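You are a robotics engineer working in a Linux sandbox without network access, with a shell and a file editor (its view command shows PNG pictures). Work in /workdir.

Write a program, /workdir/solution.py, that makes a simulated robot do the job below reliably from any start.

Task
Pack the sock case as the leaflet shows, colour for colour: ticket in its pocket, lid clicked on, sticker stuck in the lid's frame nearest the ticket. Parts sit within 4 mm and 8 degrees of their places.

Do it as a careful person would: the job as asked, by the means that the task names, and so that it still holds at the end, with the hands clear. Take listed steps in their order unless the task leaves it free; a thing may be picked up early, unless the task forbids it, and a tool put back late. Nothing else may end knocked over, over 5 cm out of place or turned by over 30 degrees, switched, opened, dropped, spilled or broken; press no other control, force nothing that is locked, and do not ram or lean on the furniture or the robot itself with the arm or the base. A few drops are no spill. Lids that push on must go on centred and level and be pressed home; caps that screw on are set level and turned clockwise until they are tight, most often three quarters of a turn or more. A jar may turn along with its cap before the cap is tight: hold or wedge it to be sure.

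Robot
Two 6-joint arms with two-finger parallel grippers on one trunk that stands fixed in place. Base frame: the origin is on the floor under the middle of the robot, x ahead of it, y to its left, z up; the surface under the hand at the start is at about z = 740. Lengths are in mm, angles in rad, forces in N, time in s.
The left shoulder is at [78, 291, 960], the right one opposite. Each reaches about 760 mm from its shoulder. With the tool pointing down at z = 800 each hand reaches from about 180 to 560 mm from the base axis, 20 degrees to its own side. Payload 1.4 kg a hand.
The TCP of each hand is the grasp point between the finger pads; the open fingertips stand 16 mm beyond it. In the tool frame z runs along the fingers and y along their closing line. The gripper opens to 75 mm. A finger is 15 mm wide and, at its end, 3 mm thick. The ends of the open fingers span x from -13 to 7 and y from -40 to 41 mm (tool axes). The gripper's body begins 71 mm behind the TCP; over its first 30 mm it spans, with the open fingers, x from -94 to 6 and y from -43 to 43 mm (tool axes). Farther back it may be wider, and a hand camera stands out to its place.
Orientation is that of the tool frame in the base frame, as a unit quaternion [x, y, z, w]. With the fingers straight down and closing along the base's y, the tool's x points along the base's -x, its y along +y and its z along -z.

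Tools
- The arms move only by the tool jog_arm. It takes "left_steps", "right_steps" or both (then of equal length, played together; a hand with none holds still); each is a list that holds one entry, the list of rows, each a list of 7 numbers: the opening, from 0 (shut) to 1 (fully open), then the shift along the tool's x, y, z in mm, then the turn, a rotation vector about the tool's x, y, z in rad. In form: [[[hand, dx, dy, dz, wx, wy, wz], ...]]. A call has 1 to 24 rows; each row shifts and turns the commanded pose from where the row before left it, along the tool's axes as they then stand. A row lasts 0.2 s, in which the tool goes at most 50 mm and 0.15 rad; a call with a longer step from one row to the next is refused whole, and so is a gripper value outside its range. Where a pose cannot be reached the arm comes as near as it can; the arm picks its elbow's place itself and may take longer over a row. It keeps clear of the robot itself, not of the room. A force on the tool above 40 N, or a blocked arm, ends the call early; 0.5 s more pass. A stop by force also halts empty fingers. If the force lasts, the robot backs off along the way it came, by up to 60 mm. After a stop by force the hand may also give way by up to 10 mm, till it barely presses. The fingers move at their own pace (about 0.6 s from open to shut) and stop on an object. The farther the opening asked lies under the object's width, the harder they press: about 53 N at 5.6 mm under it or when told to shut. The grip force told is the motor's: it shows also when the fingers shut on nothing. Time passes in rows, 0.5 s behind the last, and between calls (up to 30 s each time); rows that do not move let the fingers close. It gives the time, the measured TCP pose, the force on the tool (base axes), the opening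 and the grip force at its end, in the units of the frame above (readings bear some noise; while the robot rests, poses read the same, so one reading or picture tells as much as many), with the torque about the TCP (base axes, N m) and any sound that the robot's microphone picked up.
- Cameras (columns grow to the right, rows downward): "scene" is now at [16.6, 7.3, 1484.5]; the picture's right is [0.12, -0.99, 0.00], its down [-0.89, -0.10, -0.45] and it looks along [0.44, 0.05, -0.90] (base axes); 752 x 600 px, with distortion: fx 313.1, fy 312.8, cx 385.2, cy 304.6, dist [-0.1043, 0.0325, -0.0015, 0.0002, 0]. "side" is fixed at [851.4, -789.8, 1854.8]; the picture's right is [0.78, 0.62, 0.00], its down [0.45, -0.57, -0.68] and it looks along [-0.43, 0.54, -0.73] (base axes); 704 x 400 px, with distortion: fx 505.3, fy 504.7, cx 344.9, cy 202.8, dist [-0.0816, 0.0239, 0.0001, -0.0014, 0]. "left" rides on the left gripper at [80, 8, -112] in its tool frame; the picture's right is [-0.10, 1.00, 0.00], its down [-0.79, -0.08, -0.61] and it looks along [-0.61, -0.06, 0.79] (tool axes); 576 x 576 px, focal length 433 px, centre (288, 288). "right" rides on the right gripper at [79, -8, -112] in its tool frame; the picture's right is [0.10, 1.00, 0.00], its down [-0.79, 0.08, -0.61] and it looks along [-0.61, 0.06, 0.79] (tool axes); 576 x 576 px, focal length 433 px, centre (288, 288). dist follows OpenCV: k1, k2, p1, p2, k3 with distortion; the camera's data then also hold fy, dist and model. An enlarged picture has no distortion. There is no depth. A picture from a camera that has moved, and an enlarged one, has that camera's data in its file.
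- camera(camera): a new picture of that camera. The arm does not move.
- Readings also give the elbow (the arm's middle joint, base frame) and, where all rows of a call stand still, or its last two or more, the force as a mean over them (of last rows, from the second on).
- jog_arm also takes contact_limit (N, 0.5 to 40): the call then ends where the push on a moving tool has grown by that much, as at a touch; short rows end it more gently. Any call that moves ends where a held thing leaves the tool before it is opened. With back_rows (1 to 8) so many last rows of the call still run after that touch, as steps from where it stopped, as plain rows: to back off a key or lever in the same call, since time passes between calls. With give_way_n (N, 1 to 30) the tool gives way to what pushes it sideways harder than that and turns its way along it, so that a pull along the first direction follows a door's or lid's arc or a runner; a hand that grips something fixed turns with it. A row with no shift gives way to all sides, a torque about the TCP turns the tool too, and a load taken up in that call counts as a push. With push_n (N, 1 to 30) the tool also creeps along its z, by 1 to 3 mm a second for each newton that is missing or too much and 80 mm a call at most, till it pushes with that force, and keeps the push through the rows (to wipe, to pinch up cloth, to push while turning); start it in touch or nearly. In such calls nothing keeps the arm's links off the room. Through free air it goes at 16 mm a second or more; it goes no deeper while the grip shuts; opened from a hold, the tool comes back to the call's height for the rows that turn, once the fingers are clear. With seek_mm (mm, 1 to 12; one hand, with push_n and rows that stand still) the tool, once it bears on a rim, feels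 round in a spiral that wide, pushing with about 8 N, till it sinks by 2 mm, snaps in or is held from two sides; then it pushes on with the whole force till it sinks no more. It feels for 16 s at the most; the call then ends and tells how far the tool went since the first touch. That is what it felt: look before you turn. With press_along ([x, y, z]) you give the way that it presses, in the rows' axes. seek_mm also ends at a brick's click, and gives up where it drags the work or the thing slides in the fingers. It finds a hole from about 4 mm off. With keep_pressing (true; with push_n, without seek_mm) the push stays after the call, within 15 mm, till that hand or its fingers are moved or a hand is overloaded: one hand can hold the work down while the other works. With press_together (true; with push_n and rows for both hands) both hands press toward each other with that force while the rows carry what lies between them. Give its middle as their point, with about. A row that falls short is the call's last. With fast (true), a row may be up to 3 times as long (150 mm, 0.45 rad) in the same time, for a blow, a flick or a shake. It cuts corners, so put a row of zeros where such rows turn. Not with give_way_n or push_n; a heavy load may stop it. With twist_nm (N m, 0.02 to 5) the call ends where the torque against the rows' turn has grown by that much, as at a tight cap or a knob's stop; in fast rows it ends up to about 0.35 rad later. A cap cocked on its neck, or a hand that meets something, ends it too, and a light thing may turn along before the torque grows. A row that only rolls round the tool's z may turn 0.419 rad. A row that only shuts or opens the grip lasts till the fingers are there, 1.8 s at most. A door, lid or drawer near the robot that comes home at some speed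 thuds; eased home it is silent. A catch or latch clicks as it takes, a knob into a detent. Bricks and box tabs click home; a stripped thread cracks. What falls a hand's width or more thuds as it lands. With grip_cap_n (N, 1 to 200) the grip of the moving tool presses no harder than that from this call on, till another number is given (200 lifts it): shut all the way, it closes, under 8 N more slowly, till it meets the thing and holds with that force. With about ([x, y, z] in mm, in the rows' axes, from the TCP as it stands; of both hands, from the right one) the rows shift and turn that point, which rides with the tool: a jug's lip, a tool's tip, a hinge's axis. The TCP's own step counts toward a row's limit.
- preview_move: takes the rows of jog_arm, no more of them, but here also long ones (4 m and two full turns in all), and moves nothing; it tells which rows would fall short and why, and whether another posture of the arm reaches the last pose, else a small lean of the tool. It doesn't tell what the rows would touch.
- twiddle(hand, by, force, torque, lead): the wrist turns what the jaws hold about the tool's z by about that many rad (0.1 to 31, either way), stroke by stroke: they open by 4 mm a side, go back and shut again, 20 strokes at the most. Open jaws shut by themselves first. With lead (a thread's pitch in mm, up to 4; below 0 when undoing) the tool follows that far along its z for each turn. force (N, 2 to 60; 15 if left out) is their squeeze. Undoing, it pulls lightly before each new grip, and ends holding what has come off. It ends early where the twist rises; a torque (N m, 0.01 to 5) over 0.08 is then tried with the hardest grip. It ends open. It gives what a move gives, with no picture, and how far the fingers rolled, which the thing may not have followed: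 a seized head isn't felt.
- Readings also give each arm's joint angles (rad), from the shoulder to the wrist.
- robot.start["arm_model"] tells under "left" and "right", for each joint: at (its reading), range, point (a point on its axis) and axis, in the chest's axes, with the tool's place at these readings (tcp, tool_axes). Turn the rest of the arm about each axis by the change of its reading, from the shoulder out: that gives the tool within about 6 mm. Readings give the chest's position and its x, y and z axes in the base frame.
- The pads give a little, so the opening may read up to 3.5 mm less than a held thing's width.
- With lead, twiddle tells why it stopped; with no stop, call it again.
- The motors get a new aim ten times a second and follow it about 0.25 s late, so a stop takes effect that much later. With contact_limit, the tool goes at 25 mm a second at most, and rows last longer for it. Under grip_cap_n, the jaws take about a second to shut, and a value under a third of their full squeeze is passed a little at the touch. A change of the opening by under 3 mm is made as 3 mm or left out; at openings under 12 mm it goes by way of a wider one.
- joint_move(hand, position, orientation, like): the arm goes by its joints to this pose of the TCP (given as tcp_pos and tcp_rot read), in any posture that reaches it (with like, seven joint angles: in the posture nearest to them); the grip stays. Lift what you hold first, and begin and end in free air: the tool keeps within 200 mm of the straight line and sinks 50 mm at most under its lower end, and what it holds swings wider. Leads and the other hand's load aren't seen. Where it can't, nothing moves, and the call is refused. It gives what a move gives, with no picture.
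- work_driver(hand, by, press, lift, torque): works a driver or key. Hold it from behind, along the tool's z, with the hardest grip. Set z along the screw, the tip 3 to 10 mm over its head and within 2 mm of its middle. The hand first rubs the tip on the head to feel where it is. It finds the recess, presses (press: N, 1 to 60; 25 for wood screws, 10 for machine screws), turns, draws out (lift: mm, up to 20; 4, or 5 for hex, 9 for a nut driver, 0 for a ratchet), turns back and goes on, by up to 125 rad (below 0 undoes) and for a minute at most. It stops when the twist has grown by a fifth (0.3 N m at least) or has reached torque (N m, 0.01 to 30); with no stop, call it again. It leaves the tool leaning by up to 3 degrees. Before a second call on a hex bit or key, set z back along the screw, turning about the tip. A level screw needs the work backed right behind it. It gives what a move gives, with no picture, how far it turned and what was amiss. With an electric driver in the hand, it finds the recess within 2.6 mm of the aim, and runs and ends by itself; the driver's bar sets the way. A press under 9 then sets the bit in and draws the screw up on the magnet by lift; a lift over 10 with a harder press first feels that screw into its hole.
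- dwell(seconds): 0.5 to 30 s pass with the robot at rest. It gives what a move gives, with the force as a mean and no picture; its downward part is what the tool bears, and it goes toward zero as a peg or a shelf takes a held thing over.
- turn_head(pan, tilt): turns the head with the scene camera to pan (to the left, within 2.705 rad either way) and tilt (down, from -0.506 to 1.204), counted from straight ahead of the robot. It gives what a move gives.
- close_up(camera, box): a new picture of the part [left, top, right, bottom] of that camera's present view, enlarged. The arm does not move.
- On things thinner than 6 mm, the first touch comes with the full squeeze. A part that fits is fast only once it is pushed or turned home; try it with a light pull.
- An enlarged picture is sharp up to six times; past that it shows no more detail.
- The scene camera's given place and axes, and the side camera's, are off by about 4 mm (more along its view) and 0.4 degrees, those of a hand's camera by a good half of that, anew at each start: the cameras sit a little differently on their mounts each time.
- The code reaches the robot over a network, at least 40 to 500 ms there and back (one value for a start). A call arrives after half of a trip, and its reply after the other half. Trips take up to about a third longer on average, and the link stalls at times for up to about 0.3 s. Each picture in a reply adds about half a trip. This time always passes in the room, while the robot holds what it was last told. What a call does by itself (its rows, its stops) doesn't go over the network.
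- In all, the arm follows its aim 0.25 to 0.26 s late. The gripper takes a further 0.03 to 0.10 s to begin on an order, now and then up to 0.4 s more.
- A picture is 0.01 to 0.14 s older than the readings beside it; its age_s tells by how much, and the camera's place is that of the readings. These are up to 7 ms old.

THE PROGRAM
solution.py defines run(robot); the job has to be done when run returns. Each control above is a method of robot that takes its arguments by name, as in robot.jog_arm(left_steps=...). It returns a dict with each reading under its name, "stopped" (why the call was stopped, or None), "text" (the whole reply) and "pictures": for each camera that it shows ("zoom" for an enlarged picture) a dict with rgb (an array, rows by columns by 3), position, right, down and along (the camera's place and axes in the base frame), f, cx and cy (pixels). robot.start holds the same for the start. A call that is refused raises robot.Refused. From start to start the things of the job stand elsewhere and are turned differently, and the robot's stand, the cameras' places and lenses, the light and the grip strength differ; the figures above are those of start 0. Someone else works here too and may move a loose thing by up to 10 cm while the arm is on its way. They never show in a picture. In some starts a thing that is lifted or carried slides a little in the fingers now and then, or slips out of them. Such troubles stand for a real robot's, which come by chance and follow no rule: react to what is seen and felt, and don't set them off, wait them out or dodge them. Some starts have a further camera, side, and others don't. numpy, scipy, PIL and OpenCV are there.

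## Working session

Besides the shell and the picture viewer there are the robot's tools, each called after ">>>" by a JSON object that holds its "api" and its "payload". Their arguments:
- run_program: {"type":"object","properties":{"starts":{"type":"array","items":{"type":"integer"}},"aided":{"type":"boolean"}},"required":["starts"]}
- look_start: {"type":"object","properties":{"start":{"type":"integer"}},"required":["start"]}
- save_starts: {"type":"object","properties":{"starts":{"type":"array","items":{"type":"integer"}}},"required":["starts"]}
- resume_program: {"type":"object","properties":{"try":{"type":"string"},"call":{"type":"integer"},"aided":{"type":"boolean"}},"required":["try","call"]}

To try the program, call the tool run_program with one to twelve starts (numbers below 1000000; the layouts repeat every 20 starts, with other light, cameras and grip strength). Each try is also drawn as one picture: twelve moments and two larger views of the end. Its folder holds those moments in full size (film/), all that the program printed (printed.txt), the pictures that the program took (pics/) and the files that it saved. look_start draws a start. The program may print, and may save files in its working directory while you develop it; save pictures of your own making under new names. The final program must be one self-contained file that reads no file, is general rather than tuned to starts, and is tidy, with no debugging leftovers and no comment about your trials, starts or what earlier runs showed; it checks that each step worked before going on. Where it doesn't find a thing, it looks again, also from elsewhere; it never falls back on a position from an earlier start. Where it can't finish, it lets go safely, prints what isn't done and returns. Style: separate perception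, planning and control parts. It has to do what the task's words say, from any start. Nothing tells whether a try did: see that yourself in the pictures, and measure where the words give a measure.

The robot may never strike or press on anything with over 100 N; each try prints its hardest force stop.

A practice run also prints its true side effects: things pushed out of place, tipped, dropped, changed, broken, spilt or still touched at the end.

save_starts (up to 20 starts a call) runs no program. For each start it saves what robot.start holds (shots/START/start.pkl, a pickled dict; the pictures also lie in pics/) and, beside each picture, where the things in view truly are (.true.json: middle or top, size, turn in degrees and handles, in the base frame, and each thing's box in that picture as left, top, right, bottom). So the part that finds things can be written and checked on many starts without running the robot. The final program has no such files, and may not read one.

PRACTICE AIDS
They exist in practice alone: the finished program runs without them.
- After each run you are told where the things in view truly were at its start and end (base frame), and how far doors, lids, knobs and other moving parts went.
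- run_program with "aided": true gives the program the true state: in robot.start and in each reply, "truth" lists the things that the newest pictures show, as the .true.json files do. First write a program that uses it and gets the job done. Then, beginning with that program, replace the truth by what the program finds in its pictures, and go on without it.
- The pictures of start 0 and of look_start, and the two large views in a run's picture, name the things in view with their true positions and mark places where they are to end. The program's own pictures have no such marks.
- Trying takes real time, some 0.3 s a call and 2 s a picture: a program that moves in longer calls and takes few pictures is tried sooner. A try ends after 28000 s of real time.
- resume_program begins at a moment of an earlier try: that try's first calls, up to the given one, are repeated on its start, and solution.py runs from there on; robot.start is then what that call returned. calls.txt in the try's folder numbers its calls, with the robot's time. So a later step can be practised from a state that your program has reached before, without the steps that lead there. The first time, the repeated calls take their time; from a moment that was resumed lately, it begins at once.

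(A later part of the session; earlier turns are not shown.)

```bash
cd /workdir; cat src/d_*.py src/e_*.py
```

```text
# ---------------------------------------------------------------------------------------------
# The things of the job. Each frame stands on the thing's underside, in its middle; the case's
# x points from the ticket pocket to the back wall, and a card's x is its normal.
# ---------------------------------------------------------------------------------------------

TABLE, MAT = 740.0, 749.0
CASE_INNER, CASE_OUTER, CASE_FLANGE = (86.05, 114.9), (88.8, 117.85), (95.15, 124.15)
CASE_FOOT, CASE_FLOOR, CASE_RIM, FLANGE_TOP, FLANGE_FOOT = 3.5, 4.0, 51.0, 40.2, 38.8
POCKET_FRONT, POCKET_HALF, POCKET_TOP = -110.95, 31.15, 29.0
SLOT_X, SLOT_HALF = (-107.7, -103.9), 27.3
POCKET = shift(np.mean(SLOT_X), 0, CASE_FLOOR)


def side_edge(axis, sign, half, z, falling, trim=8.0, step=5.0):
    """The edge along one side of a level rectangle."""
    out, along = np.eye(3)[axis] * sign, np.eye(3)[1 - axis] * half[1 - axis]
    middle = out * half[axis] + Z * z
    return edge(middle - along, middle + along, out * falling, step, trim)


def silhouette(axis, sign, eye, candidates):
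    """Of stacked rectangles (half sizes, height), the one that outlines this side."""
    return max(candidates, key=lambda c: (c[0][axis] - sign * eye[axis]) / max(eye[2] - c[1], 1))


def case_edges(eye):
    layers = [(CASE_OUTER, CASE_RIM), (CASE_FLANGE, FLANGE_TOP), (CASE_FLANGE, FLANGE_FOOT),
              (CASE_OUTER, CASE_FOOT)]
    edges = []
    for axis, sign in itertools.product((0, 1), (1, -1)):
        outline = side_edge(axis, sign, *silhouette(axis, sign, eye, layers), 1)
        if (axis, sign) == (0, -1):
            outline = outline[np.abs(outline[:, 1]) > POCKET_HALF + 8]
        edges += [outline, side_edge(axis, sign, CASE_INNER, CASE_RIM, -1, step=8.0)]
    if (eye[0] + CASE_FLANGE[0]) * (FLANGE_TOP - POCKET_TOP) < 6 * (eye[2] - FLANGE_TOP):
        for x, falling in zip(SLOT_X, (X, -X)):
            edges.append(edge((x, -SLOT_HALF, POCKET_TOP), (x, SLOT_HALF, POCKET_TOP), falling, 5, 3))
        for y in (-POCKET_HALF, POCKET_HALF):
            edges.append(edge((-102, y, POCKET_TOP), (POCKET_FRONT, y, POCKET_TOP), Y * np.sign(y), 2, 1.5))
    if eye[0] > POCKET_FRONT:
        edges.append(edge((POCKET_FRONT, -POCKET_HALF, POCKET_TOP),
                          (POCKET_FRONT, POCKET_HALF, POCKET_TOP), -X, 5, 3))
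    return np.vstack(edges)


CASE = Shape(case_edges, whiteness, 0.04)


def moved_edges(edges, T):
    R = T[:3, :3].T
    return np.hstack([apply(T, edges[:, :3]), edges[:, 3:6] @ R, edges[:, 6:9] @ R])


def box_outline(eye, low, high, step=4.0, trim=1.5):
    """The edges of a box that part a face seen from the eye from one that isn't."""
    bounds, edges = np.array([low, high], float), []
    for (a, b), i, j in itertools.product(((0, 1), (0, 2), (1, 2)), (0, 1), (0, 1)):
        seen_a, seen_b = ((eye[k] - bounds[n, k]) * (2 * n - 1) > 0 for k, n in ((a, i), (b, j)))
        if seen_a != seen_b:
            ends = bounds.copy()
            ends[:, a], ends[:, b] = bounds[i, a], bounds[j, b]
            out = np.eye(3)[a] * (2 * i - 1) + np.eye(3)[b] * (2 * j - 1)
            edges.append(edge(*ends, out, step, min(trim, np.abs(ends[1] - ends[0]).max() / 4)))
    return np.vstack(edges)


class Card:
    """A divider or the ticket: its size, its slot in the rack and how it shows in pictures."""

    def __init__(self, name, length, height, slot, insets, depth, racked, held):
        self.name, self.length, self.height, self.slot = name, length, height, slot
        self.in_rack = shift(slot, 0, RACK_FLOOR)
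        self.insets, self.depth = insets, depth
        self.low, self.high = np.array([-1, -length / 2, 0]), np.array([1, length / 2, height])
        self.racked = Shape(self.racked_edges, racked, 0.04)
        self.held = Shape(lambda eye: box_outline(eye, self.low, self.high, 2.0), held, 0.04)
        self.top = Shape(self.top_edges, held, 0.04)

    def top_edges(self, eye):
        outline = box_outline(eye, self.low, self.high, 3.0)
        return outline[outline[:, 2] > self.height - 15]

    def corners(self):
        return np.array(list(itertools.product(*zip(self.low, self.high))))

    def racked_edges(self, eye):
        outline = box_outline(eye, self.low, self.high, 3.0)
        clear = (np.abs(outline[:, 1]) > RACK_HALF[1] + 8) | (outline[:, 2] > RACK_TOP - RACK_FLOOR)
        top = [edge((x, self.low[1], self.height), (x, self.high[1], self.height), X * x, 7, 2)
               for x in (-1, 1)]
        ends = [edge((-0.3, y, self.height), (0.3, y, self.height), Y * y, 0.3) for y in (self.low[1], self.high[1])]
        return np.vstack([outline[clear & (outline[:, 2] < self.height)]] + top + ends)


RACK_HALF, RACK_TOP, RACK_FLOOR = (72.5, 60.0), 18.0, 4.0
LONG_DIVIDERS = [Card("long divider", 228.0, 42.0, x, (30, 42), 17, tan, warmth) for x in (62.5, 37.5)]
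SHORT_DIVIDERS = [Card("short divider", 169.0, 42.0, x, (28,), 17, tan, warmth) for x in (12.5, -12.5, -37.5)]
TICKET = Card("ticket", 52.0, 66.0, -62.5, (24,), 14, whiteness, whiteness)


def rack_shape(cards):
    """The rack with these dividers in it."""
    slots = [card.slot for card in cards]
    grooves = [edge((card.slot + x, -RACK_HALF[1], RACK_TOP), (card.slot + x, RACK_HALF[1], RACK_TOP),
                    -X * x, 8, 4) for card in LONG_DIVIDERS + SHORT_DIVIDERS for x in (-1.2, 1.2)]

    def edges(eye):
        parts = [moved_edges(card.racked_edges(apply(inverse(card.in_rack), eye)), card.in_rack)
                 for card in cards]
        base = np.vstack([box_outline(eye, (-RACK_HALF[0], -RACK_HALF[1], 0), (*RACK_HALF, RACK_TOP))] + grooves)
        clear = (base[:, 0] > max(slots, default=-np.inf) + 28) | (base[:, 0] < min(slots, default=0) - 28)
        return np.vstack(parts + [base[clear]])

    return Shape(edges, tan, 0.04)


LID_HALF, LID_TOP, LID_SEAT = (92.3, 121.3), 39.5, FLANGE_TOP
FRAME_X, FRAME_HALF, FRAME_LINE = 52.0, (27.2, 42.2), 0.8
HANDLE_HALF, HANDLE_HEIGHT = (6.0, 44.5), 19.5


def lid_edges(eye):
    edges = []
    for x, axis, sign, falling in itertools.product((-FRAME_X, FRAME_X), (0, 1), (1, -1), (1, -1)):
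        line = side_edge(axis, sign, np.add(FRAME_HALF, falling * FRAME_LINE), LID_TOP, falling, 4)
        edges.append(moved_edges(line, shift(x)))
    return np.vstack(edges)


def handle_edges(eye):
    return box_outline(eye, (-HANDLE_HALF[0], -HANDLE_HALF[1], LID_TOP),
                       (*HANDLE_HALF, LID_TOP + HANDLE_HEIGHT - 1), trim=3)


LID = Shape(lid_edges, blueness, 0.03)
HANDLE = Shape(handle_edges, blueness, 0.06)

STICKER_HALF, BLOCK_HALF, BLOCK_TOP = (22.0, 35.0), (28.8, 44.4), 50.0
STICKER_ON_BLOCK = shift(-17, 37.5, BLOCK_TOP + 0.5)
STICKER = Shape(lambda eye: np.vstack([side_edge(axis, sign, STICKER_HALF, 0, 1, 2, 2.5) for axis, sign
                                       in itertools.product((0, 1), (1, -1))]), whiteness, 0.1)
BLOCK = Shape(lambda eye: box_outline(eye, (-BLOCK_HALF[0], -BLOCK_HALF[1], 0),
                                      (*BLOCK_HALF, BLOCK_TOP - 0.5), trim=4), warmth, 0.1)


def finger_corners(gap, sign):
    """One finger's outline in the tool frame: the pad's far side, then the back from the tip."""
    corners = np.array([(-32.3, 0, -20), (-16.4, 0, 4), (-5.4, 0, 16), (5.8, 0, 16),
                        (5.8, 2.7, 16), (5.8, 7.2, -10), (6.7, 16.3, -35)])
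    return (corners + Y * (gap / 2 + 0.75)) * [1, sign, 1]


def finger_shape(gap):
    edges = []
    for sign in (1, -1):
        corners = finger_corners(gap, sign)
        ways = (sign * Y, sign * Y, sign * Y, -Z, -sign * Y, -sign * Y)
        edges += [edge(a, b, way, 2.5, 0.8) for a, b, way in zip(corners, corners[1:], ways)]
    return Shape(lambda eye: np.vstack(edges), brightness, 0.08)


def cover_gripper(view, hand, gap):
    """Masks the fingers and the gripper's body in the picture of the hand at this pose."""
    for sign in (1, -1):
        corners = finger_corners(gap, sign)
        root = [(-70, sign * gap / 2, -70), (8, sign * (gap / 2 + 36), -70)]
        view.cover(apply(hand, np.vstack([corners[:-1], root[0], corners[-2] - 50 * Z])), 7)
        view.cover(apply(hand, np.vstack([corners[-2:], root])), 7)
    view.cover(apply(hand, [(x, y, z) for x, z in ((14, -66), (-60, -95)) for y in (-90, 90)]))


# ---------------------------------------------------------------------------------------------
# Rolls. A roll's frame lies in its middle; seen from its top, its groove winds out to the left.
# ---------------------------------------------------------------------------------------------

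ROLL_RADIUS, ROLL_HALF = 23.5, 33.0
GROOVE_PITCH, GROOVE_START, GROOVE_TOP = 5.55, 6.4, 32.5
FLAP_ANGLE, BEVEL, BAND_HALF = 1.38, (1.3, 2.5), 6.5
HUES = {"blue": (-0.27, -0.08, 0.34), "red": (0.54, -0.29, -0.24), "teal": (-0.49, 0.23, 0.26),
        "yellow": (0.40, 0.22, -0.62), "grey": (0.0, 0.0, 0.0)}


class Roll:
    def __init__(self, colour, T):
        self.colour, self.T = colour, T

    @property
    def upright(self):
        return self.T[2, 2] > 0.9


def roll_outline(T):
    angles = np.linspace(0, 2 * np.pi, 12, endpoint=False)
    return apply(T, [(ROLL_RADIUS * np.cos(a), ROLL_RADIUS * np.sin(a), z)
                     for a in angles for z in (-ROLL_HALF, ROLL_HALF)])


def ring_edges(radius, z, angles, outward, upward):
    out = np.c_[np.cos(angles), np.sin(angles), 0 * angles]
    return np.c_[out * np.reshape(radius, (-1, 1)) + Z * z, np.cross(Z, out), outward * out + upward * Z]


def cloth_radius(angles):
    return ROLL_RADIUS + 0.3 - GROOVE_PITCH * ((FLAP_ANGLE - angles) % (2 * np.pi)) / (2 * np.pi)


def roll_edges(eye):
    """The far rim of a roll's top, and on its near side the band's edges and the lower rim."""
    toward, away = np.arctan2(eye[1], eye[0]), np.hypot(eye[0], eye[1])
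    half = np.arccos(min(ROLL_RADIUS / away, 1))
    steep = np.arctan2(away, eye[2] - ROLL_HALF) < np.arctan2(*BEVEL)
    inset, drop = (0, BEVEL[1]) if steep else (BEVEL[0], 0)
    near = toward + np.linspace(-0.8, 0.8, 25) * half
    far = toward + np.pi + np.linspace(-1, 1, 31) * (np.pi - half)
    side = np.abs(np.sin(far - toward)) ** 4
    top = ring_edges(cloth_radius(far) - inset * (1 - side), 0, far, 1, 0)
    top[:, 2] = ROLL_HALF - drop * (1 - side) - BEVEL[1] * side
    return np.vstack([top, ring_edges(cloth_radius(near) - inset, drop - ROLL_HALF, near, 1, 0)]
                     + [ring_edges(ROLL_RADIUS, up * BAND_HALF, near, 0, -up) for up in (1, -1)])


def roll_shape(view, T):
    """A roll's shape, told from all else by the colour that the picture has at its place."""
    toward = apply(inverse(T), view.eye) * (1, 1, 0)
    side = lattice((-4, 0, 4), (-4, 0, 4), (16, 19, 22)) + 20 * toward / np.linalg.norm(toward)
    cloth = np.median(np.log(view.sample(view.rgb, apply(T, side)) + 8.0), axis=0)

    def likeness(rgb):
        off = np.log(rgb + 8) - cloth.astype(np.float32)
        light = off.mean(-1)
        hue = cv2.GaussianBlur(off - light[..., None], (0, 0), 0.7)
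        return -np.linalg.norm(hue, axis=-1) - 0.2 * np.abs(light)

    return Shape(roll_edges, likeness, 0.04)


def plan_pixels(view, T, half, step):
    """A grid on the x-y plane of a pose: its points in that frame and their pixels."""
    xs, ys = (np.arange(-h, h + step / 2, step) for h in half)
    grid = np.stack([*np.meshgrid(xs, ys, indexing="ij"), np.zeros((len(xs), len(ys)))], -1)
    return grid, view.project(apply(T, grid))


def find_spirals(view, T, half, sense=1, least=0.3, step=0.7):
    """Spirals of one sense on the x-y plane of a pose, as (strength, pose), the clearest first."""
    grid, uv = plan_pixels(view, T, np.add(half, 20), step)
    image, shown = read_pixels(view.feature(brightness), uv), view.shows(uv)
    detail = image - cv2.GaussianBlur(image, (0, 0), 2 / step)
    detail = shown * detail / np.sqrt(cv2.GaussianBlur(detail ** 2, (0, 0), 2 / step) + 0.01 ** 2)
    x, y = np.mgrid[-27:28, -27:28] * step
    r = np.hypot(x, y)
    ring = (r > 4) & (r < 18.5)
    wave = ring * np.exp(1j * (2 * np.pi * (r - GROOVE_START) / GROOVE_PITCH - sense * np.arctan2(y, x)))
    response = -fftconvolve(detail, wave[::-1, ::-1], "same") * np.sqrt(2) / ring.sum()
    strength = np.abs(response)
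    peaks = np.argwhere((strength == ndimage.maximum_filter(strength, int(50 / step))) & (strength > least))
    found = []
    for i, j in peaks:
        cap = np.maximum(strength - 0.85 * strength[i, j], 0) * (np.linalg.norm(grid - grid[i, j], axis=-1) < 3)
        middle = np.tensordot(cap, grid, 2) / cap.sum()
        found.append((strength[i, j], T @ level(*middle, -sense * np.angle(response[i, j]))))
    return sorted(found, key=lambda spiral: -spiral[0])


def roll_colour(view, top, white):
    """The colour's name of the roll whose end lies at this pose."""
    grid, uv = plan_pixels(view, top, (46, 46), 1.0)
    radius, pixels = np.linalg.norm(grid, axis=-1), read_pixels(view.rgb, uv) + 8.0
    shade = np.log(np.percentile(pixels[radius < 17], 65, axis=0) / (white + 8))
    name = min(HUES, key=lambda name: np.linalg.norm(shade - shade.mean() - HUES[name]))
    if name != "grey":
        return name
    around = np.log(np.median(pixels[(radius > 34) & (radius < 46)]) / (white.mean() + 8))
    return "white" if shade.mean() - around / 2 > -0.45 else "black"


def case_white(view, case):
    """The colour that the case's rim has in the picture."""
    half = np.add(CASE_INNER, CASE_OUTER) / 2
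    rim = np.vstack([side_edge(axis, sign, half, CASE_RIM, 1)[:, :3]
                     for axis, sign in itertools.product((0, 1), (1, -1))])
    uv = view.project(apply(case, rim))
    return np.percentile(read_pixels(view.rgb, uv)[view.shows(uv)], 70, axis=0)
```

```bash
cd /workdir; cat src/f_*.py src/g_*.py
```

```text
class Calibration:
    """Where a hand truly is at given joint readings, learnt from its camera's views of the case."""

    OFFSETS = np.array([1.0, 1.5, 1.5, 3.0, 3.0, 3.0]) * DEG
    SAG = np.array([0.6, 0.6, 0.6, 0.6]) * DEG
    STAND = np.array([5.0, 5.0, 3.0, 0.3 * DEG, 0.3 * DEG, 0.3 * DEG])
    MOUNT = np.array([0.4, 0.4, 0.4, 0.3 * DEG, 0.3 * DEG, 0.3 * DEG])
    SCATTER = np.array([0.6, 0.6, 0.6, 0.2 * DEG, 0.2 * DEG, 0.2 * DEG])
    SIGMA = np.r_[OFFSETS, SAG, STAND, MOUNT]

    def __init__(self, kinematics):
        self.kinematics = kinematics
        self.x = np.zeros(len(self.SIGMA))
        self.root = np.eye(len(self.SIGMA))
        self.seen = []

    @property
    def offsets(self):
        return self.x[:6] * self.OFFSETS

    def hand(self, q, x=None):
        offsets, sag, stand, mount = np.split((self.x if x is None else x) * self.SIGMA, (6, 10, 16))
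        levers = -self.kinematics.jacobian(q, (-44, 0, -100))[..., 2, :] / (1, 400, 300, 140, 70, 1)
        T = self.kinematics.forward(q + offsets + np.r_[0, sag, 0] * levers)
        base = pose(p=self.kinematics.base)
        return displaced(base, stand) @ inverse(base) @ T @ pose(rot(mount[3:]), mount[:3])

    def joints(self, T):
        """The joint readings at which the hand is truly at T."""
        aim = self.kinematics.solve(T)
        q = aim - self.offsets
        for _ in range(3):
            q = q + aim - self.kinematics.solve(self.hand(q))
        return q

    def doubt(self, q):
        """Square root of the covariance of the hand's twist."""
        T = self.hand(q)
        slope = np.stack([difference(T, self.hand(q, self.x + 0.01 * column)) * 100
                          for column in self.root.T], 1)
        return np.linalg.cholesky(slope @ slope.T + np.diag(self.SCATTER ** 2))

    def learn(self, q, T, cov):
        self.seen.append((q, T, np.linalg.inv(np.linalg.cholesky(cov + np.diag(self.SCATTER ** 2)))))
        result = least_squares(lambda x: np.concatenate(
            [x] + [weight @ difference(T, self.hand(q, x)) for q, T, weight in self.seen]), self.x)
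        self.x = result.x
        self.root = np.linalg.cholesky(np.linalg.inv(result.jac.T @ result.jac))


def corrected_eye(view, seen):
    """The pose that puts the scene camera's case level on the mat, and the correction for it."""
    ray = seen[:3, 3] - view.eye
    case = level(*(view.eye + ray * (MAT - view.eye[2]) / ray[2]), heading(seen))
    return case, case @ inverse(seen)


# =============================================================================================
# Planning
# =============================================================================================


def lattice(xs, ys, zs):
    return np.array(list(itertools.product(xs, ys, zs)), float)


GRIPPER_BODY = np.vstack([
    lattice((-94, -69, -44, -19, 6), (-43, -21, 0, 21, 43), (-71, -101)),
    lattice((-76, -44, -12), (-32, 0, 32), (-130, -165, -200)),
    lattice((30, 60), (-25, 0, 25), (-112,)),
    [(x, y, z) for x, z in ((97, -99), (111, -117), (77, -143)) for y in (-30, 0, 30)]])
FINGERTIP = np.array([-1.5, 0.0, 13.0])
CARD_GAP, RIM_GAP, HANDLE_GAP, STICKER_GAP, ROLL_GAPS = 16.0, 20.0, 34.0, 50.0, (68.0, 58.0)
CARD_WIDTHS, HANDLE_WIDTHS, ROLL_WIDTHS = (0.45, 4), (9, 20), (34, 53)
ROLL_GRIP, LID_LIFTS = 12.0, (85, 45)


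def finger_points(gap):
    upper = np.array([(7.3, 26, -52), (8, 36, -70), (-30, 18, -70), (-50, 0, -45)]) + Y * gap / 2
    return np.vstack([finger_corners(gap, 1), finger_corners(gap, -1), upper, upper * [1, -1, 1]])


class Obstacle:
    """A box on a pose, which a radius widens and rounds in plan; fingers may enter a hollow one."""

    def __init__(self, T, half, height, radius=0.0, hollow=False):
        self.T, self.half, self.height = T, np.array(half, float), height
        self.radius, self.hollow = radius, hollow

    def distance(self, points):
        local = apply(inverse(self.T), points)
        dx, dy = np.abs(local[..., 0]) - self.half[0], np.abs(local[..., 1]) - self.half[1]
        plan = (np.hypot(np.maximum(dx, 0), np.maximum(dy, 0)) + np.minimum(np.maximum(dx, dy), 0)
                - self.radius)
        up = np.abs(local[..., 2] - self.height / 2) - self.height / 2
        return np.hypot(np.maximum(plan, 0), np.maximum(up, 0)) + np.minimum(np.maximum(plan, up), 0)


ROBOT_BODY = [Obstacle(shift(0, 0, 600), (164, 400), 262), Obstacle(shift(0, 0, 850), (60, 50), 700)] + [
    Obstacle(shift(60, y, 850), (0, 0), 150, 45) for y in (-300, 300)]
MAT_TOP = Obstacle(shift(0, 0, 0), (2000, 2000), MAT)


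def clearance(poses, points, obstacles, enough=25.0):
    """For each hand pose, the least distance of these tool points from the obstacles."""
    least = np.full(len(poses), enough)
    placed = points @ np.swapaxes(poses[:, :3, :3], 1, 2) + poses[:, None, :3, 3]
    middle, size = placed.mean(1), np.linalg.norm(points - points.mean(0), axis=1).max()
    for obstacle in obstacles:
        near = obstacle.distance(middle) < size + enough
        least[near] = np.minimum(least[near], obstacle.distance(placed[near]).min(1, initial=enough))
    return least


def merit(arm, poses, gap, obstacles, lifts=(0,)):
    """How well an arm takes each hand pose and those straight over it: 1 is easy, 0 is just so."""
    lifted = np.array([raised(poses, lift) for lift in lifts])
    flat, fingers = lifted.reshape(-1, 4, 4), finger_points(gap)
    merits = arm.room(flat) / 0.25 - 1
    near = np.flatnonzero(merits > -1.4)
    q = arm.calibration.joints(flat[near])
    merits[near] = np.min([
        (arm.kinematics.room(q) - 0.04) / 0.25,
        (clearance(arm.kinematics.forward(q), np.vstack([GRIPPER_BODY, fingers]), ROBOT_BODY) - 1) / 12,
        (clearance(flat[near], GRIPPER_BODY, obstacles + [MAT_TOP]) - 3) / 15,
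        clearance(flat[near], fingers, [o for o in obstacles if not o.hollow]) / 9], 0)
    return np.minimum(merits, 1).reshape(lifted.shape[:-2]).min(0)


def raised(T, height):
    return shift(z=height) @ T


class Move:
    """A way to take a thing from one place to another: the hand's poses at both ends."""

    def __init__(self, score, merit, arm, pick, place):
        self.score, self.merit, self.arm, self.pick, self.place = score, merit, arm, pick, place


def plan_move(arms, picks, places, costs, gaps, lifts, obstacles):
    """The best move, where picks[g] and places[g] hold the hand's possible poses with grasp g."""
    moves = []
    for rank, arm in enumerate(arms):
        ends = []
        for poses, gap, lift in zip((picks, places), gaps, lifts):
            merits = merit(arm, np.asarray(poses), gap, obstacles, (0, lift))
            twist = np.abs(arm.kinematics.solve(np.asarray(poses))[..., 4:]).sum(-1)
            scores = np.where(merits > 0, merits - 0.12 * twist, merits - 9)
            ends.append((scores.max(1), scores.argmax(1), merits))
        (first, i, pick_merits), (second, j, place_merits) = ends
        scores = np.minimum(first, second) + 0.2 * (first + second) - costs - 0.4 * rank
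        g = int(scores.argmax())
        moves.append(Move(scores[g], min(pick_merits[g, i[g]], place_merits[g, j[g]]), arm,
                          picks[g][i[g]], places[g][j[g]]))
    return max(moves, key=lambda move: move.score)


def plan_view(arm, target, yaw, distance, obstacles, lowest=880.0):
    """A hand pose, near the given yaw and distance, whose camera looks at the target."""
    sight = np.array([-0.5, 0.0, 0.866])
    poses, costs = [], []
    for swing, pitch, farther in itertools.product((0, -15, 15, -30, 30, -50, 50), range(-20, 41, 5),
                                                   (0, -30, 40, 80, 130)):
        T = tool(yaw + swing * DEG, pitch * DEG)
        T[:3, 3] = target - T[:3, :3] @ (sight * (distance + farther) + arm.mount[:3, 3])
        poses.append(T)
        costs.append(abs(swing) / 60 + abs(pitch - 10) / 100 + abs(farther) / 200)
    poses = np.array(poses)
    merits = merit(arm, poses, arm.gap, obstacles)
    scores = np.where((merits > 0) & (poses[:, 2, 3] >= lowest), merits - costs, -np.inf)
    return poses[scores.argmax()] if np.isfinite(scores.max()) else None


def top_grasp(top, yaw, pitch, depth):
    """The hand over a point of a thing's top, its fingers' lowest corner that far under it."""
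    T = tool(yaw, pitch) @ pose(p=-FINGERTIP)
    return pose(p=top - Z * (depth + apply(T, finger_corners(0, 1)[1:4])[:, 2].min())) @ T


def plan_ridge(arms, holds, depth, source, targets, gap, lifts, obstacles):
    """A move of a thing held across a ridge along its y; holds are (point of the top, end, cost).

    The hand's camera looks along the ridge toward that end.
    """
    picks, places, costs = [], [], []
    for (top, end, cost), pitch in itertools.product(holds, range(-25, 51, 5)):
        grasp = top_grasp(np.array(top, float), -end * np.pi / 2, pitch * DEG, depth)
        picks.append([source @ grasp])
        places.append([target @ grasp for target in targets])
        costs.append(cost + abs(pitch - 8) / 100)
    return plan_move(arms, picks, places, np.array(costs), (gap, gap), lifts, obstacles)


def either_way(T):
    return [T, T @ turn(Z * np.pi)]


def plan_card(arms, card, source, targets, obstacles):
    """A card is held near the end that the camera looks at."""
    holds = [((0, end * (card.length / 2 - inset), card.height), end, abs(inset - card.insets[0]) / 100)
             for end in (1, -1) for inset in card.insets]
    return plan_ridge(arms, holds, card.depth, source, targets, CARD_GAP, (50, 60), obstacles)


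def plan_lid(arms, source, targets, lifts, obstacles):
    holds = [((0, along, LID_TOP + HANDLE_HEIGHT), end, abs(along) / 60)
             for end in (1, -1) for along in (0, -15, 15)]
    return plan_ridge(arms, holds, 15, source, targets, HANDLE_GAP, lifts, obstacles)


def plan_case_slide(arms, case, vector, obstacles):
    """The case is slid by the rim of a side wall."""
    source = case @ turn(Z * np.pi / 2)
    holds = [((side * (CASE_INNER[1] + CASE_OUTER[1]) / 2, along, CASE_RIM), end, abs(along) / 100)
             for side in (1, -1) for end in (1, -1) for along in (0, 30, 55)]
    return plan_ridge(arms, holds, 8, source, [pose(p=vector) @ source], RIM_GAP, (30, 30), obstacles)


def plan_rack_slide(arms, rack, card, vector, obstacles):
    """The rack is slid by the middle of a divider that stands in it."""
    source = rack @ card.in_rack
    holds = [((0, 0, card.height), end, 0) for end in (1, -1)]
    return plan_ridge(arms, holds, 22, source, [pose(p=vector) @ source], CARD_GAP, (40, 40), obstacles)


def scooping(sticker, tilt, y, z, gap):
    """The hand, tilted from level, with its lower fingertip at y and z of the sticker's frame."""
    sideways = pose(np.array([-X, -Z, -Y]).T)
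    return sticker @ shift(0, y, z) @ turn(X * tilt) @ sideways @ shift(0, -gap / 2, -16)


def plan_press(arms, first, last, obstacles):
    """The shut fingertips go to two points and those between them, turned alike."""
    ways = list(itertools.product(range(0, 360, 15), range(0, 46, 5)))
    picks, places = ([[top_grasp(point, yaw * DEG, pitch * DEG, 0)] for yaw, pitch in ways]
                     for point in (first, last))
    return plan_move(arms, picks, places, np.array(ways)[:, 1] / 100, (0, 0), (40, 40), obstacles)


def plan_roll(arms, source, targets, obstacles):
    """A standing roll is held round its top, at one pitch from start to end."""
    pitches = np.arange(-30, 56, 5)
    grasps = np.array([[top_grasp(Z * ROLL_HALF, yaw * DEG, pitch * DEG, 20) for yaw in range(0, 360, 15)]
                       for pitch in pitches])
    places = np.concatenate([pose(p=target) @ grasps for target in targets], 1)
    return plan_move(arms, pose(p=source) @ grasps, places, np.abs(pitches - 5) / 100,
                     ROLL_GAPS, (60, 75), obstacles)


def roll_obstacle(T, hollow=False):
    if T[2, 2] ** 2 > 0.8:
        return Obstacle(pose(p=T[:3, 3] - Z * ROLL_HALF), (0, 0), 2 * ROLL_HALF, ROLL_RADIUS, hollow)
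    lying = level(*(T[:3, 3] - Z * ROLL_RADIUS), np.arctan2(T[1, 2], T[0, 2]))
    return Obstacle(lying, (ROLL_HALF, ROLL_RADIUS), 2 * ROLL_RADIUS, 0, hollow)
```

```bash
cd /workdir; cat src/h_*.py src/j_*.py
```

```text
# =============================================================================================
# Control
# =============================================================================================


class Trouble(Exception):
    """A step didn't go as it should."""


def reading(reply, side):
    return pose(Rotation.from_quat(reply[side + "_tcp_rot"]).as_matrix(), reply[side + "_tcp_pos"])


class Trail:
    """How far each joint stays behind its command: a bias that goes with posture, and friction."""

    FRICTION = np.array([5.5, 22.0, 14.0, 13.0, 12.0, 12.0]) * 1e-3

    def __init__(self):
        self.x = np.c_[np.zeros(6), self.FRICTION]
        self.cov = np.tile(np.diag([0.008, 0.002]) ** 2, (6, 1, 1))

    def expected(self, way):
        return self.x[:, 0] + way * self.x[:, 1]

    def learn(self, way, trail, sliding, travelled):
        """One step of a Kalman filter, for the joints that were sliding their way."""
        self.cov[:, 0, 0] += 0.002 ** 2 + 0.012 ** 2 * travelled
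        H = np.c_[np.ones(6), way]
        PH = np.einsum("nij,nj->ni", self.cov, H)
        gain = PH * (sliding / ((H * PH).sum(1) + 0.002 ** 2))[:, None]
        self.x += gain * (trail - self.expected(way))[:, None]
        self.cov -= gain[:, :, None] * PH[:, None]
        self.x = np.clip(self.x, [-0.045, 0.003], np.c_[np.full(6, 0.045), 1.6 * self.FRICTION])


class Arm:
    """One arm, moved in true poses; its joints' friction and play are met by commanding past each aim.

    motors holds the joints' readings, q the angles of the links, which lag them by the play.
    """

    STIFFNESS = np.array([55.0, 55.0, 55.0, 11.0, 11.0, 10.0]) * 1e3
    PLAY = np.array([2.9, 1.3, 0.5, 0.8, 2.7, 1.0]) * 1e-3
    FULL_GAP = 75.0

    def __init__(self, robot, side):
        self.robot, self.side = robot, side
        self.kinematics = Kinematics(robot.start["arm_model"][side])
        self.calibration = Calibration(self.kinematics)
        self.command = reading(robot.start, side)
        self.given_mount = inverse(self.command) @ View(robot.start["pictures"][side]).T
        self.mount = self.given_mount
        self.opening = 1.0
        self.trail = Trail()
        self.way, self.q = np.zeros(6), self.kinematics.solve(self.command)
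        self.note(robot.start)

    def turn_to(self, T):
        self.motors = self.kinematics.solve(T)
        self.q = np.clip(self.q, self.motors - self.PLAY, self.motors + self.PLAY)

    def note(self, reply):
        self.turn_to(reading(reply, self.side))
        self.angles = list(reply[self.side + "_joint angles"])
        self.gap = reply[self.side + "_finger_gap"]
        self.force = np.array(reply[self.side + "_ft_force"])
        self.text = reply.get("text", "")
        self.time = reply["time_s"]  #D
        Arm.truth = reply.get("truth")  #D

    def holds(self):
        return self.opening == 0 and self.gap > 0.4

    @property
    def pose(self):
        return self.calibration.hand(self.q)

    def room(self, poses):
        return self.kinematics.room(self.kinematics.solve(poses) - self.calibration.offsets)

    def look(self, box=None):
        """A picture from the hand's camera, posed where that truly is, the gripper masked."""
        if box is None:
            view = View(self.robot.camera(camera=self.side)["pictures"][self.side])
            self.turn_to(view.reported @ inverse(self.given_mount))
        else:
            view = View(self.robot.close_up(camera=self.side, box=box)["pictures"]["zoom"])
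        view.T = (self.pose @ self.mount @ inverse(self.given_mount)
                  @ inverse(self.kinematics.forward(self.motors)) @ view.reported)
        cover_gripper(view, self.pose, self.gap)
        return view

    def doubt(self, point):
        """Square root of the covariance of the error with which a thing at this point is seen."""
        return 1.3 * carry(point - self.pose[:3, 3]) @ self.calibration.doubt(self.q)

    def sight(self, view, shape, T, root, what, least=0.5, **options):
        """Finds a thing near the pose at which it is expected; root is that pose's own doubt."""
        fit = locate(view, shape, T, combined(self.doubt(T[:3, 3]), root), **options)
        print("   sight", what, round(fit.share, 2), fit.count, xyt(inverse(T) @ fit.T))  #D
        dump(what, view, (shape, fit.T))  #D
        if fit.share < least:
            raise Trouble(f"the {self.side} hand's camera doesn't show the {what} where it should be")
        return fit.T

    def jog(self, rows, **options):
        reply = self.robot.jog_arm(**{self.side + "_steps": [rows]}, **options)
        self.note(reply)
        for line in self.text.split("\n"):  #D
            if not line.startswith(("left", "right", "time_s", "chest", "head", "stops so far")): print("   !", line[:300])  #D
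        return reply

    def send(self, aims, gap=None, **options):
        """Commands these joint angles in turn, as rows; the fingers go evenly to the gap."""
        limits, rows = self.kinematics.limits, []
        first, last = self.opening, self.opening if gap is None else gap / self.FULL_GAP
        for k, q in enumerate(aims):
            self.opening = first + (last - first) * min((k + 1) / max(len(aims) - 2, 1), 1)
            aim = self.kinematics.forward(np.clip(q, limits[:, 0] + 0.02, limits[:, 1] - 0.02))
            twist = difference(self.command, aim)
            count = int(max(np.linalg.norm(twist[:3]) / 48, np.linalg.norm(twist[3:]) / 0.145)) + 1
            for _ in range(count):
                axes = self.command[:3, :3].T / count
                rows.append([self.opening, *(axes @ twist[:3]).tolist(), *(axes @ twist[3:]).tolist()])
                self.command = displaced(self.command, twist / count)
        for first in range(0, len(rows), 24):
            stopped = self.jog(rows[first:first + 24], **options)["stopped"]
            if stopped:
                self.rest()
                raise Trouble(f"the {self.side} arm was stopped: {stopped}")

    def press(self, limit, point=(0, 0, 0), until=()):
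        """Presses straight down, harder and harder, till a sound is heard or the force is reached."""
        start, heard = self.motors, False
        slack = start + self.trail.expected(0)
        bend = -self.kinematics.jacobian(start, point)[2] / self.STIFFNESS
        for force in np.arange(6.0, 2 * limit, 3.0):
            self.send([slack + bend * (force - 1.5), slack + bend * force])
            print("   press", force, self.force, xyt(inverse(self.calibration.hand(start)) @ self.pose))  #D
            heard = any(sound in self.text for sound in until)
            if heard or np.linalg.norm(self.force) > limit:
                break
        self.way = np.zeros(6)
        self.send([slack + bend * force * share for share in (0.7, 0.4, 0.2, 0, 0)])
        return heard

    def relax(self):
        """Stays where it is and stops pressing on what it touches."""
        self.way = np.zeros(6)
        self.send([self.motors + self.trail.expected(0)] * 2)

    def restate(self):
        """In free air, makes the arm's command the one that is reckoned with here."""
        self.note(self.robot.joint_move(
            hand=self.side, position=self.command[:3, 3].tolist(), like=self.angles,
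            orientation=Rotation.from_matrix(self.command[:3, :3]).as_quat().tolist()))

    def rest(self):
        """Takes the pose that the arm has come to as its command."""
        self.command, self.way = self.kinematics.forward(self.motors), np.zeros(6)

    def follow(self, path, free=True, **options):
        """Follows joint angles; in free air it learns how far the joints trail their commands."""
        if min(self.kinematics.room(np.array(path))) < min(0.0, self.kinematics.room(self.q)):
            raise Trouble(f"the {self.side} arm can't reach there")
        last, run, aims = self.q.copy(), np.zeros(6), []
        for q in path:
            step = np.where(np.abs(q - last) > 0.0015, q - last, 0)
            run = np.where(step * self.way < 0, 0, run) + np.abs(step)
            self.way = np.where(step != 0, np.sign(step), self.way)
            last += step
            aims.append(q + self.way * self.PLAY + self.trail.expected(self.way))
        travelled = np.abs(path[-1] - self.q).max()
        self.send(aims + aims[-1:] * 3, **options)
        self.q = np.where(run > 0.015, self.motors - self.way * self.PLAY, self.q)
        if free:
            trail = self.kinematics.solve(self.command) - self.motors
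            if np.abs(trail).max() > 0.09:
                print("   ASTRAY", np.round(trail * 1e3))  #D
                self.rest()
                self.restate()
                raise Trouble(f"the {self.side} arm didn't get where it was sent")
            self.trail.learn(self.way, trail, run > 0.015, travelled)

    def line(self, start, end, step):
        twist = difference(start, end)
        count = int(max(np.linalg.norm(twist[:3]) / step, np.linalg.norm(twist[3:]) * 250 / step)) + 1
        return [self.calibration.joints(displaced(start, twist * (k + 1) / count)) for k in range(count)]

    def move(self, *poses, step=20.0, **options):
        """Moves the hand in straight lines through these poses."""
        path = []
        for start, end in zip((self.pose,) + poses, poses):
            path += path[-1:] + self.line(start, end, step)
        self.follow(path, **options)

    def travel(self, T, height):
        """Takes the hand up to a height, round to over the pose and down to it."""
        start, end = (self.highest(P, max(height, P[2, 3])) for P in (self.pose, T))
        qa, qb = self.calibration.joints(start), self.calibration.joints(end)
        count = int(max(np.linalg.norm(difference(start, end)[:3]) / 30, np.abs(qb - qa).max() / 0.11)) + 1
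        path = self.line(self.pose, start, 20.0)
        path += path[-1:]
        for share in np.r_[1:count, count - np.array([0.55, 0.3, 0.17, 0.08, 0])] / count:
            q = qa + (qb - qa) * share
            P = self.calibration.hand(q)
            floor = start[2, 3] + (end[2, 3] - start[2, 3]) * share
            path.append(q if P[2, 3] >= floor else self.calibration.joints(self.highest(P, floor)))
        self.follow(path + path[-1:] + self.line(end, T, 20.0))

    def highest(self, T, height):
        """The pose straight over T that comes nearest to the height."""
        poses = np.array([raised(T, up) for up in np.linspace(0, height - T[2, 3], 20)])
        fits = self.room(poses) > min(0.06, self.room(T) - 0.001)
        return poses[np.flatnonzero(np.cumprod(fits))[-1]]

    def settle(self, T, within, point=(0, 0, 0), axes=np.eye(4), tries=10):
        """Creeps to a pose till a point of the hand is within (mm, degrees; along axes) of its aim."""
        weight = np.kron(np.eye(2), axes[:3, :3].T) / (np.array(within) * np.repeat((1, DEG), 3))[:, None]
        at = pose(p=point)
        trace = []  #D
        for attempt in range(tries + 1):
            error = weight @ difference(self.pose @ at, T @ at)
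            trace.append((np.round(error * within, 1), np.round(1e3 * (self.kinematics.solve(self.command) - self.motors)), self.force))  #D
            if np.abs(error).max() < 1 or attempt == tries:
                if attempt >= 6: [print("        ", *t) for t in trace]  #D
                print("     settle", attempt, np.round(error * within, 1))  #D
                return np.abs(error).max() < 1
            J = weight @ self.kinematics.jacobian(self.q, point)
            active = np.ones(6, bool)
            for _ in range(2):
                A = J * active
                step = np.linalg.solve(A.T @ A + np.eye(6) / 0.012 ** 2, A.T @ error)
                active &= (step * self.way > 0) | (np.abs(step) > 0.0012)
            self.way = np.where(active, np.sign(step), self.way)
            before = self.motors
            step = active * (self.q + 0.85 * step + self.way * self.PLAY - before)
            resting = np.clip(self.kinematics.solve(self.command) - before,
                              self.trail.expected(-0.8), self.trail.expected(0.8))
            aim = before + step + np.where(active, self.trail.expected(self.way), resting)
            self.send([aim] * 3)
            stuck = self.way * (self.motors - before) < 0.3 * np.abs(step) - 0.0005
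            self.trail.learn(self.way, aim - self.motors + 0.002 * stuck * self.way, active, 0)

    def grip(self, gap, force=200.0):
        self.opening = min(gap / self.FULL_GAP, 1.0)
        self.jog([[self.opening, 0, 0, 0, 0, 0, 0]] * 3, grip_cap_n=force)


class SceneCamera:
    """Close-ups from the head's camera, posed where that truly is."""

    def __init__(self, robot):
        self.robot = robot
        self.whole = View(robot.start["pictures"]["scene"])
        self.correction, self.latest = np.eye(4), None

    def look(self, T, half, height=60.0):
        """A close-up of the box that stands on the pose."""
        corners = apply(inverse(self.correction) @ T,
                        lattice((-half[0], 0, half[0]), (-half[1], 0, half[1]), (0, height)))
        uv = np.clip(self.whole.project(corners), 0, self.whole.size)
        box = np.r_[uv.min(0), uv.max(0)].tolist()
        view = View(self.robot.close_up(camera="scene", box=box)["pictures"]["zoom"])
        view.T = self.correction @ view.reported
        self.latest = view
        return view


# =============================================================================================
# The job
# =============================================================================================

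TRAVEL_HEIGHT = 900.0
EASY = 0.15


def dump(name, view, *pairs):  #D
    im = view.rgb.copy()  #D
    for shape, T in pairs:  #D
        P, uv, n = project_edges(view, shape.seen_from(view, T), T); ok = view.shows(uv)  #D
        off = edge_offsets(view.feature(shape.feature), uv, n, 3, shape.contrast)  #D
        for u, o, s in zip(uv, off, ok):  #D
            if np.abs(u).max() < 3000: cv2.circle(im, (int((u[0]-.5)*16), int((u[1]-.5)*16)), 12, (0,0,255) if not s else (0,255,0) if abs(o) < 1 else (255,0,0), -1, cv2.LINE_AA, 4)  #D
    dump.n = getattr(dump, "n", 0) + 1  #D
    cv2.imwrite("d%03d_%s.png" % (dump.n, name), im[..., ::-1])  #D
    import pickle; maps, view._maps = view._maps, {}  #D
    pickle.dump((view.__dict__, [T for _, T in pairs]), open("d%03d_%s.pkl" % (dump.n, name), "wb")); view._maps = maps  #D
def xyt(T): return np.round(np.r_[T[:3, 3], rotvec(T[:3, :3]) / DEG], 1)  #D
def tr(label, load, case):  #D
    things = Arm.truth["things"] if isinstance(Arm.truth, dict) else Arm.truth  #D
    mine = inverse(case @ load.place) @ load.pose; R = load.place[:3, :3]; out = ""  #D
    if things:  #D
        divs = [t for t in things if "divider" in t["name"] and t["centre"][1] > case[1, 3] - 100]  #D
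        if len(divs) == 5: tr.case = np.r_[np.mean([t["centre"][:2] for t in divs], 0), MAT]  #D
        t = min(things, key=lambda t: np.linalg.norm(np.array(t["centre"]) - load.pose[:3, 3]))  #D
        if hasattr(tr, "case"): out = (np.array(t["centre"]) - tr.case - load.place[:3, 3] - R @ mine[:3, 3], t["tilt"])  #D
    print("   TR", label, np.round(R @ mine[:3, 3], 1), np.round(R @ rotvec(mine[:3, :3]) / DEG, 1), "truth-belief", out)  #D
np.set_printoptions(suppress=True, precision=2, linewidth=170)  #D


class Bench:
    """The robot, what it knows of the things before it, and the looks that keep that true."""

    def __init__(self, robot):
        self.robot = robot
        self.left, self.right = self.arms = [Arm(robot, side) for side in ("left", "right")]
        self.scene = SceneCamera(robot)
        self.case = self.leaflet = self.rack = self.lid = self.block = self.white = None
        self.racked = LONG_DIVIDERS + SHORT_DIVIDERS
        self.loose, self.packed = [], []
        self.ticket_in = False

    def park(self, arm):
        side = np.sign(arm.kinematics.base[1])
        place = shift(270, side * 490, 980) @ tool(side * 45 * DEG)
        if np.abs(difference(arm.pose, place)[:3]).max() > 40:
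            arm.travel(place, TRAVEL_HEIGHT)

    def stand_back(self):
        for arm in self.arms:
            self.park(arm)

    def obstacles(self, handled=None):
        """What the hands keep clear of; the fingers may go to the handled roll."""
        things = [Obstacle(self.case, CASE_FLANGE, CASE_RIM, hollow=True),
                  Obstacle(self.leaflet, (100, 280), 350)]
        things += [roll_obstacle(self.case @ cell) for cell in self.packed]
        things += [roll_obstacle(roll.T, roll is handled) for roll in self.loose]
        if self.rack is not None:
            things.append(Obstacle(self.rack, (RACK_HALF[0], 114), 46, hollow=True))
        if self.lid is not None:
            things += [Obstacle(self.lid, LID_HALF, LID_TOP, hollow=True),
                       Obstacle(self.lid, HANDLE_HALF, LID_TOP + HANDLE_HEIGHT, hollow=True)]
        if self.block is not None:
            things.append(Obstacle(self.block @ shift(-4, 14), (34, 59), BLOCK_TOP, hollow=True))
        if self.ticket_in:
            things.append(Obstacle(self.case @ POCKET, (1, TICKET.length / 2), TICKET.height))
        return things

    def hand_views(self, target, distance=330.0):
        """Pictures of a place from each hand that is free and can look there."""
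        for arm in self.arms:
            toward = np.arctan2(*(target - arm.kinematics.base)[1::-1])
            T = plan_view(arm, target, toward, distance, [] if self.case is None else self.obstacles())
            if T is not None and not arm.holds():
                arm.travel(T, TRAVEL_HEIGHT)
                view = arm.look()
                self.park(arm)
                yield view

    def find(self, what, shape, last, region, half, least=0.5, mark=None, slack=0.0):
        """Finds a thing where it was last seen, else by its mark round the region, also by hand."""
        def inspect(view, T):
            fit = locate(view, shape, T, spread(4, 4, 6 * slack, slack / 2, slack / 2, 3), draws=2000)
            print("  find", what, xyt(fit.T), round(fit.share, 2))  #D
            dump(what, view, (shape, fit.T))  #D
            return fit

        if last is not None:
            fit = inspect(self.scene.look(last, np.add(half, 25)), last)
            if fit.share >= least:
                return fit.T
            region = last
        wide, root = self.scene.look(region, np.add(half, (200, 260))), spread(75, 90, yaw=11)
        for view in itertools.chain([wide], self.hand_views(region[:3, 3])):
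            for x in search(view, mark or shape, region, root, draws=40000, first=9, keep=3):
                T = displaced(region, root @ x)
                fit = inspect(self.scene.look(T, np.add(half, 25)), T)
                if fit.share < least and view is not wide:
                    fit = inspect(view, T)
                if fit.share >= least:
                    return fit.T
        raise Trouble(f"the {what} isn't found")

    def find_case(self):
        """Finds the case; the first time, it also tells the scene camera's error."""
        first = self.case is None
        seen = self.find("case", CASE, self.case, level(480, 0, MAT), (112, 125), 0.45, slack=float(first))
        if first:
            seen, self.scene.correction = corrected_eye(self.scene.latest, seen)
            self.scene.latest.T = self.scene.correction @ self.scene.latest.reported
            self.leaflet = seen @ shift(130, -200, TABLE - MAT) @ turn(Y * 25 * DEG) @ shift(100)
            self.white = case_white(self.scene.latest, seen)
        self.case = seen

    def find_rack(self):
        self.rack = self.find("rack", rack_shape(self.racked), self.rack, self.case @ shift(-150, -280),
                              (80, 115), 0.4)

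    def find_lid(self):
        self.lid = self.find("lid", LID, self.lid, self.case @ shift(0, -280), LID_HALF, 0.6, HANDLE)

    def find_block(self):
        self.block = self.find("sticker's block", BLOCK, self.block, self.case @ shift(-150), (45, 75), 0.35)

    def find_rolls(self, view=None):
        """Finds the rolls that stand outside the case."""
        if view is None:
            self.loose = []
            view = self.scene.look(self.case @ shift(-50, 230), (280, 330))
        tops = level(*self.case[:2, 3], MAT + ROLL_HALF + GROOVE_TOP) @ shift(-50, 200)
        for strength, top in find_spirals(view, tops, (330, 420), least=0.36):
            known = [roll.T for roll in self.loose] + [self.case @ cell for cell in self.packed]
            if all(np.linalg.norm((T - top)[:2, 3]) > 30 for T in known):
                self.loose.append(Roll(roll_colour(view, top, self.white), top @ shift(z=-GROOVE_TOP)))
        print("  rolls", [(r.colour, *np.round(r.T[:2, 3]).astype(int).tolist()) for r in self.loose])  #D

    def sight_case(self, arm, view, covered=(), least=0.35):
        """The case's pose as a hand's camera shows it, but for the bodies that cover it."""
        for points in list(covered) + [roll_outline(self.case @ cell) for cell in self.packed] + [
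                roll_outline(roll.T) for roll in self.loose]:
            view.cover(points)
        return arm.sight(view, CASE, self.case, spread(1, 1, yaw=0.5), "case", least, draws=2500)

    def calibrate(self, arm):
        """Learns the arm's errors from views of the case, and its camera's from its fingers."""
        centre = apply(self.case, (0, 0, 30))
        toward = np.arctan2(*(centre - arm.kinematics.base)[1::-1])
        square = heading(self.case)
        across = square - np.sign(arm.kinematics.base[1]) * np.pi / 2
        sights = []
        for yaw, distance in ((toward, 330), (square, 280), (across, 300), (toward, 240)):
            T = plan_view(arm, centre, yaw, distance, self.obstacles())
            if T is None:
                continue
            arm.travel(T, TRAVEL_HEIGHT)
            view = arm.look()
            fit = locate(view, CASE, self.case, arm.doubt(self.case[:3, 3]),
                         draws=4000 if sights else 20000, first=14 if sights else 25, keep=6)
            print("  cal", xyt(T)[:3], round(fit.share, 2), fit.count, np.round(difference(self.case, fit.T) * [1, 1, 1, 57, 57, 57], 1))  #D
            dump("cal", view, (CASE, fit.T))  #D
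            if fit.share < 0.5:
                continue
            eye = self.case @ inverse(fit.T) @ view.T
            B = carry(arm.pose[:3, 3] - fit.T[:3, 3])
            sights.append((arm.q, eye, 4 * B @ fit.cov @ B.T, view))
            arm.calibration.learn(arm.q, eye @ inverse(arm.mount), sights[-1][2])
        if len(sights) < 2:
            raise Trouble(f"the {arm.side} hand's camera doesn't show the case")
        for *_, view in sights:
            view.T, view.mask = arm.given_mount, np.zeros_like(view.mask)
        fingers = refine([sight[3] for sight in sights], finger_shape(arm.gap), np.eye(4),
                         spread(3, 3, 3), reaches=(16, 12, 8, 5, 3, 2, 2))
        print("  fingers", xyt(fingers.T)[:3], round(fingers.share, 2))  #D
        arm.mount = inverse(fingers.T) @ arm.given_mount
        arm.calibration = Calibration(arm.kinematics)
        for q, eye, cov, _ in sights:
            arm.calibration.learn(q, eye @ inverse(arm.mount), cov)
        print("  offsets", arm.calibration.offsets / DEG)  #D
```

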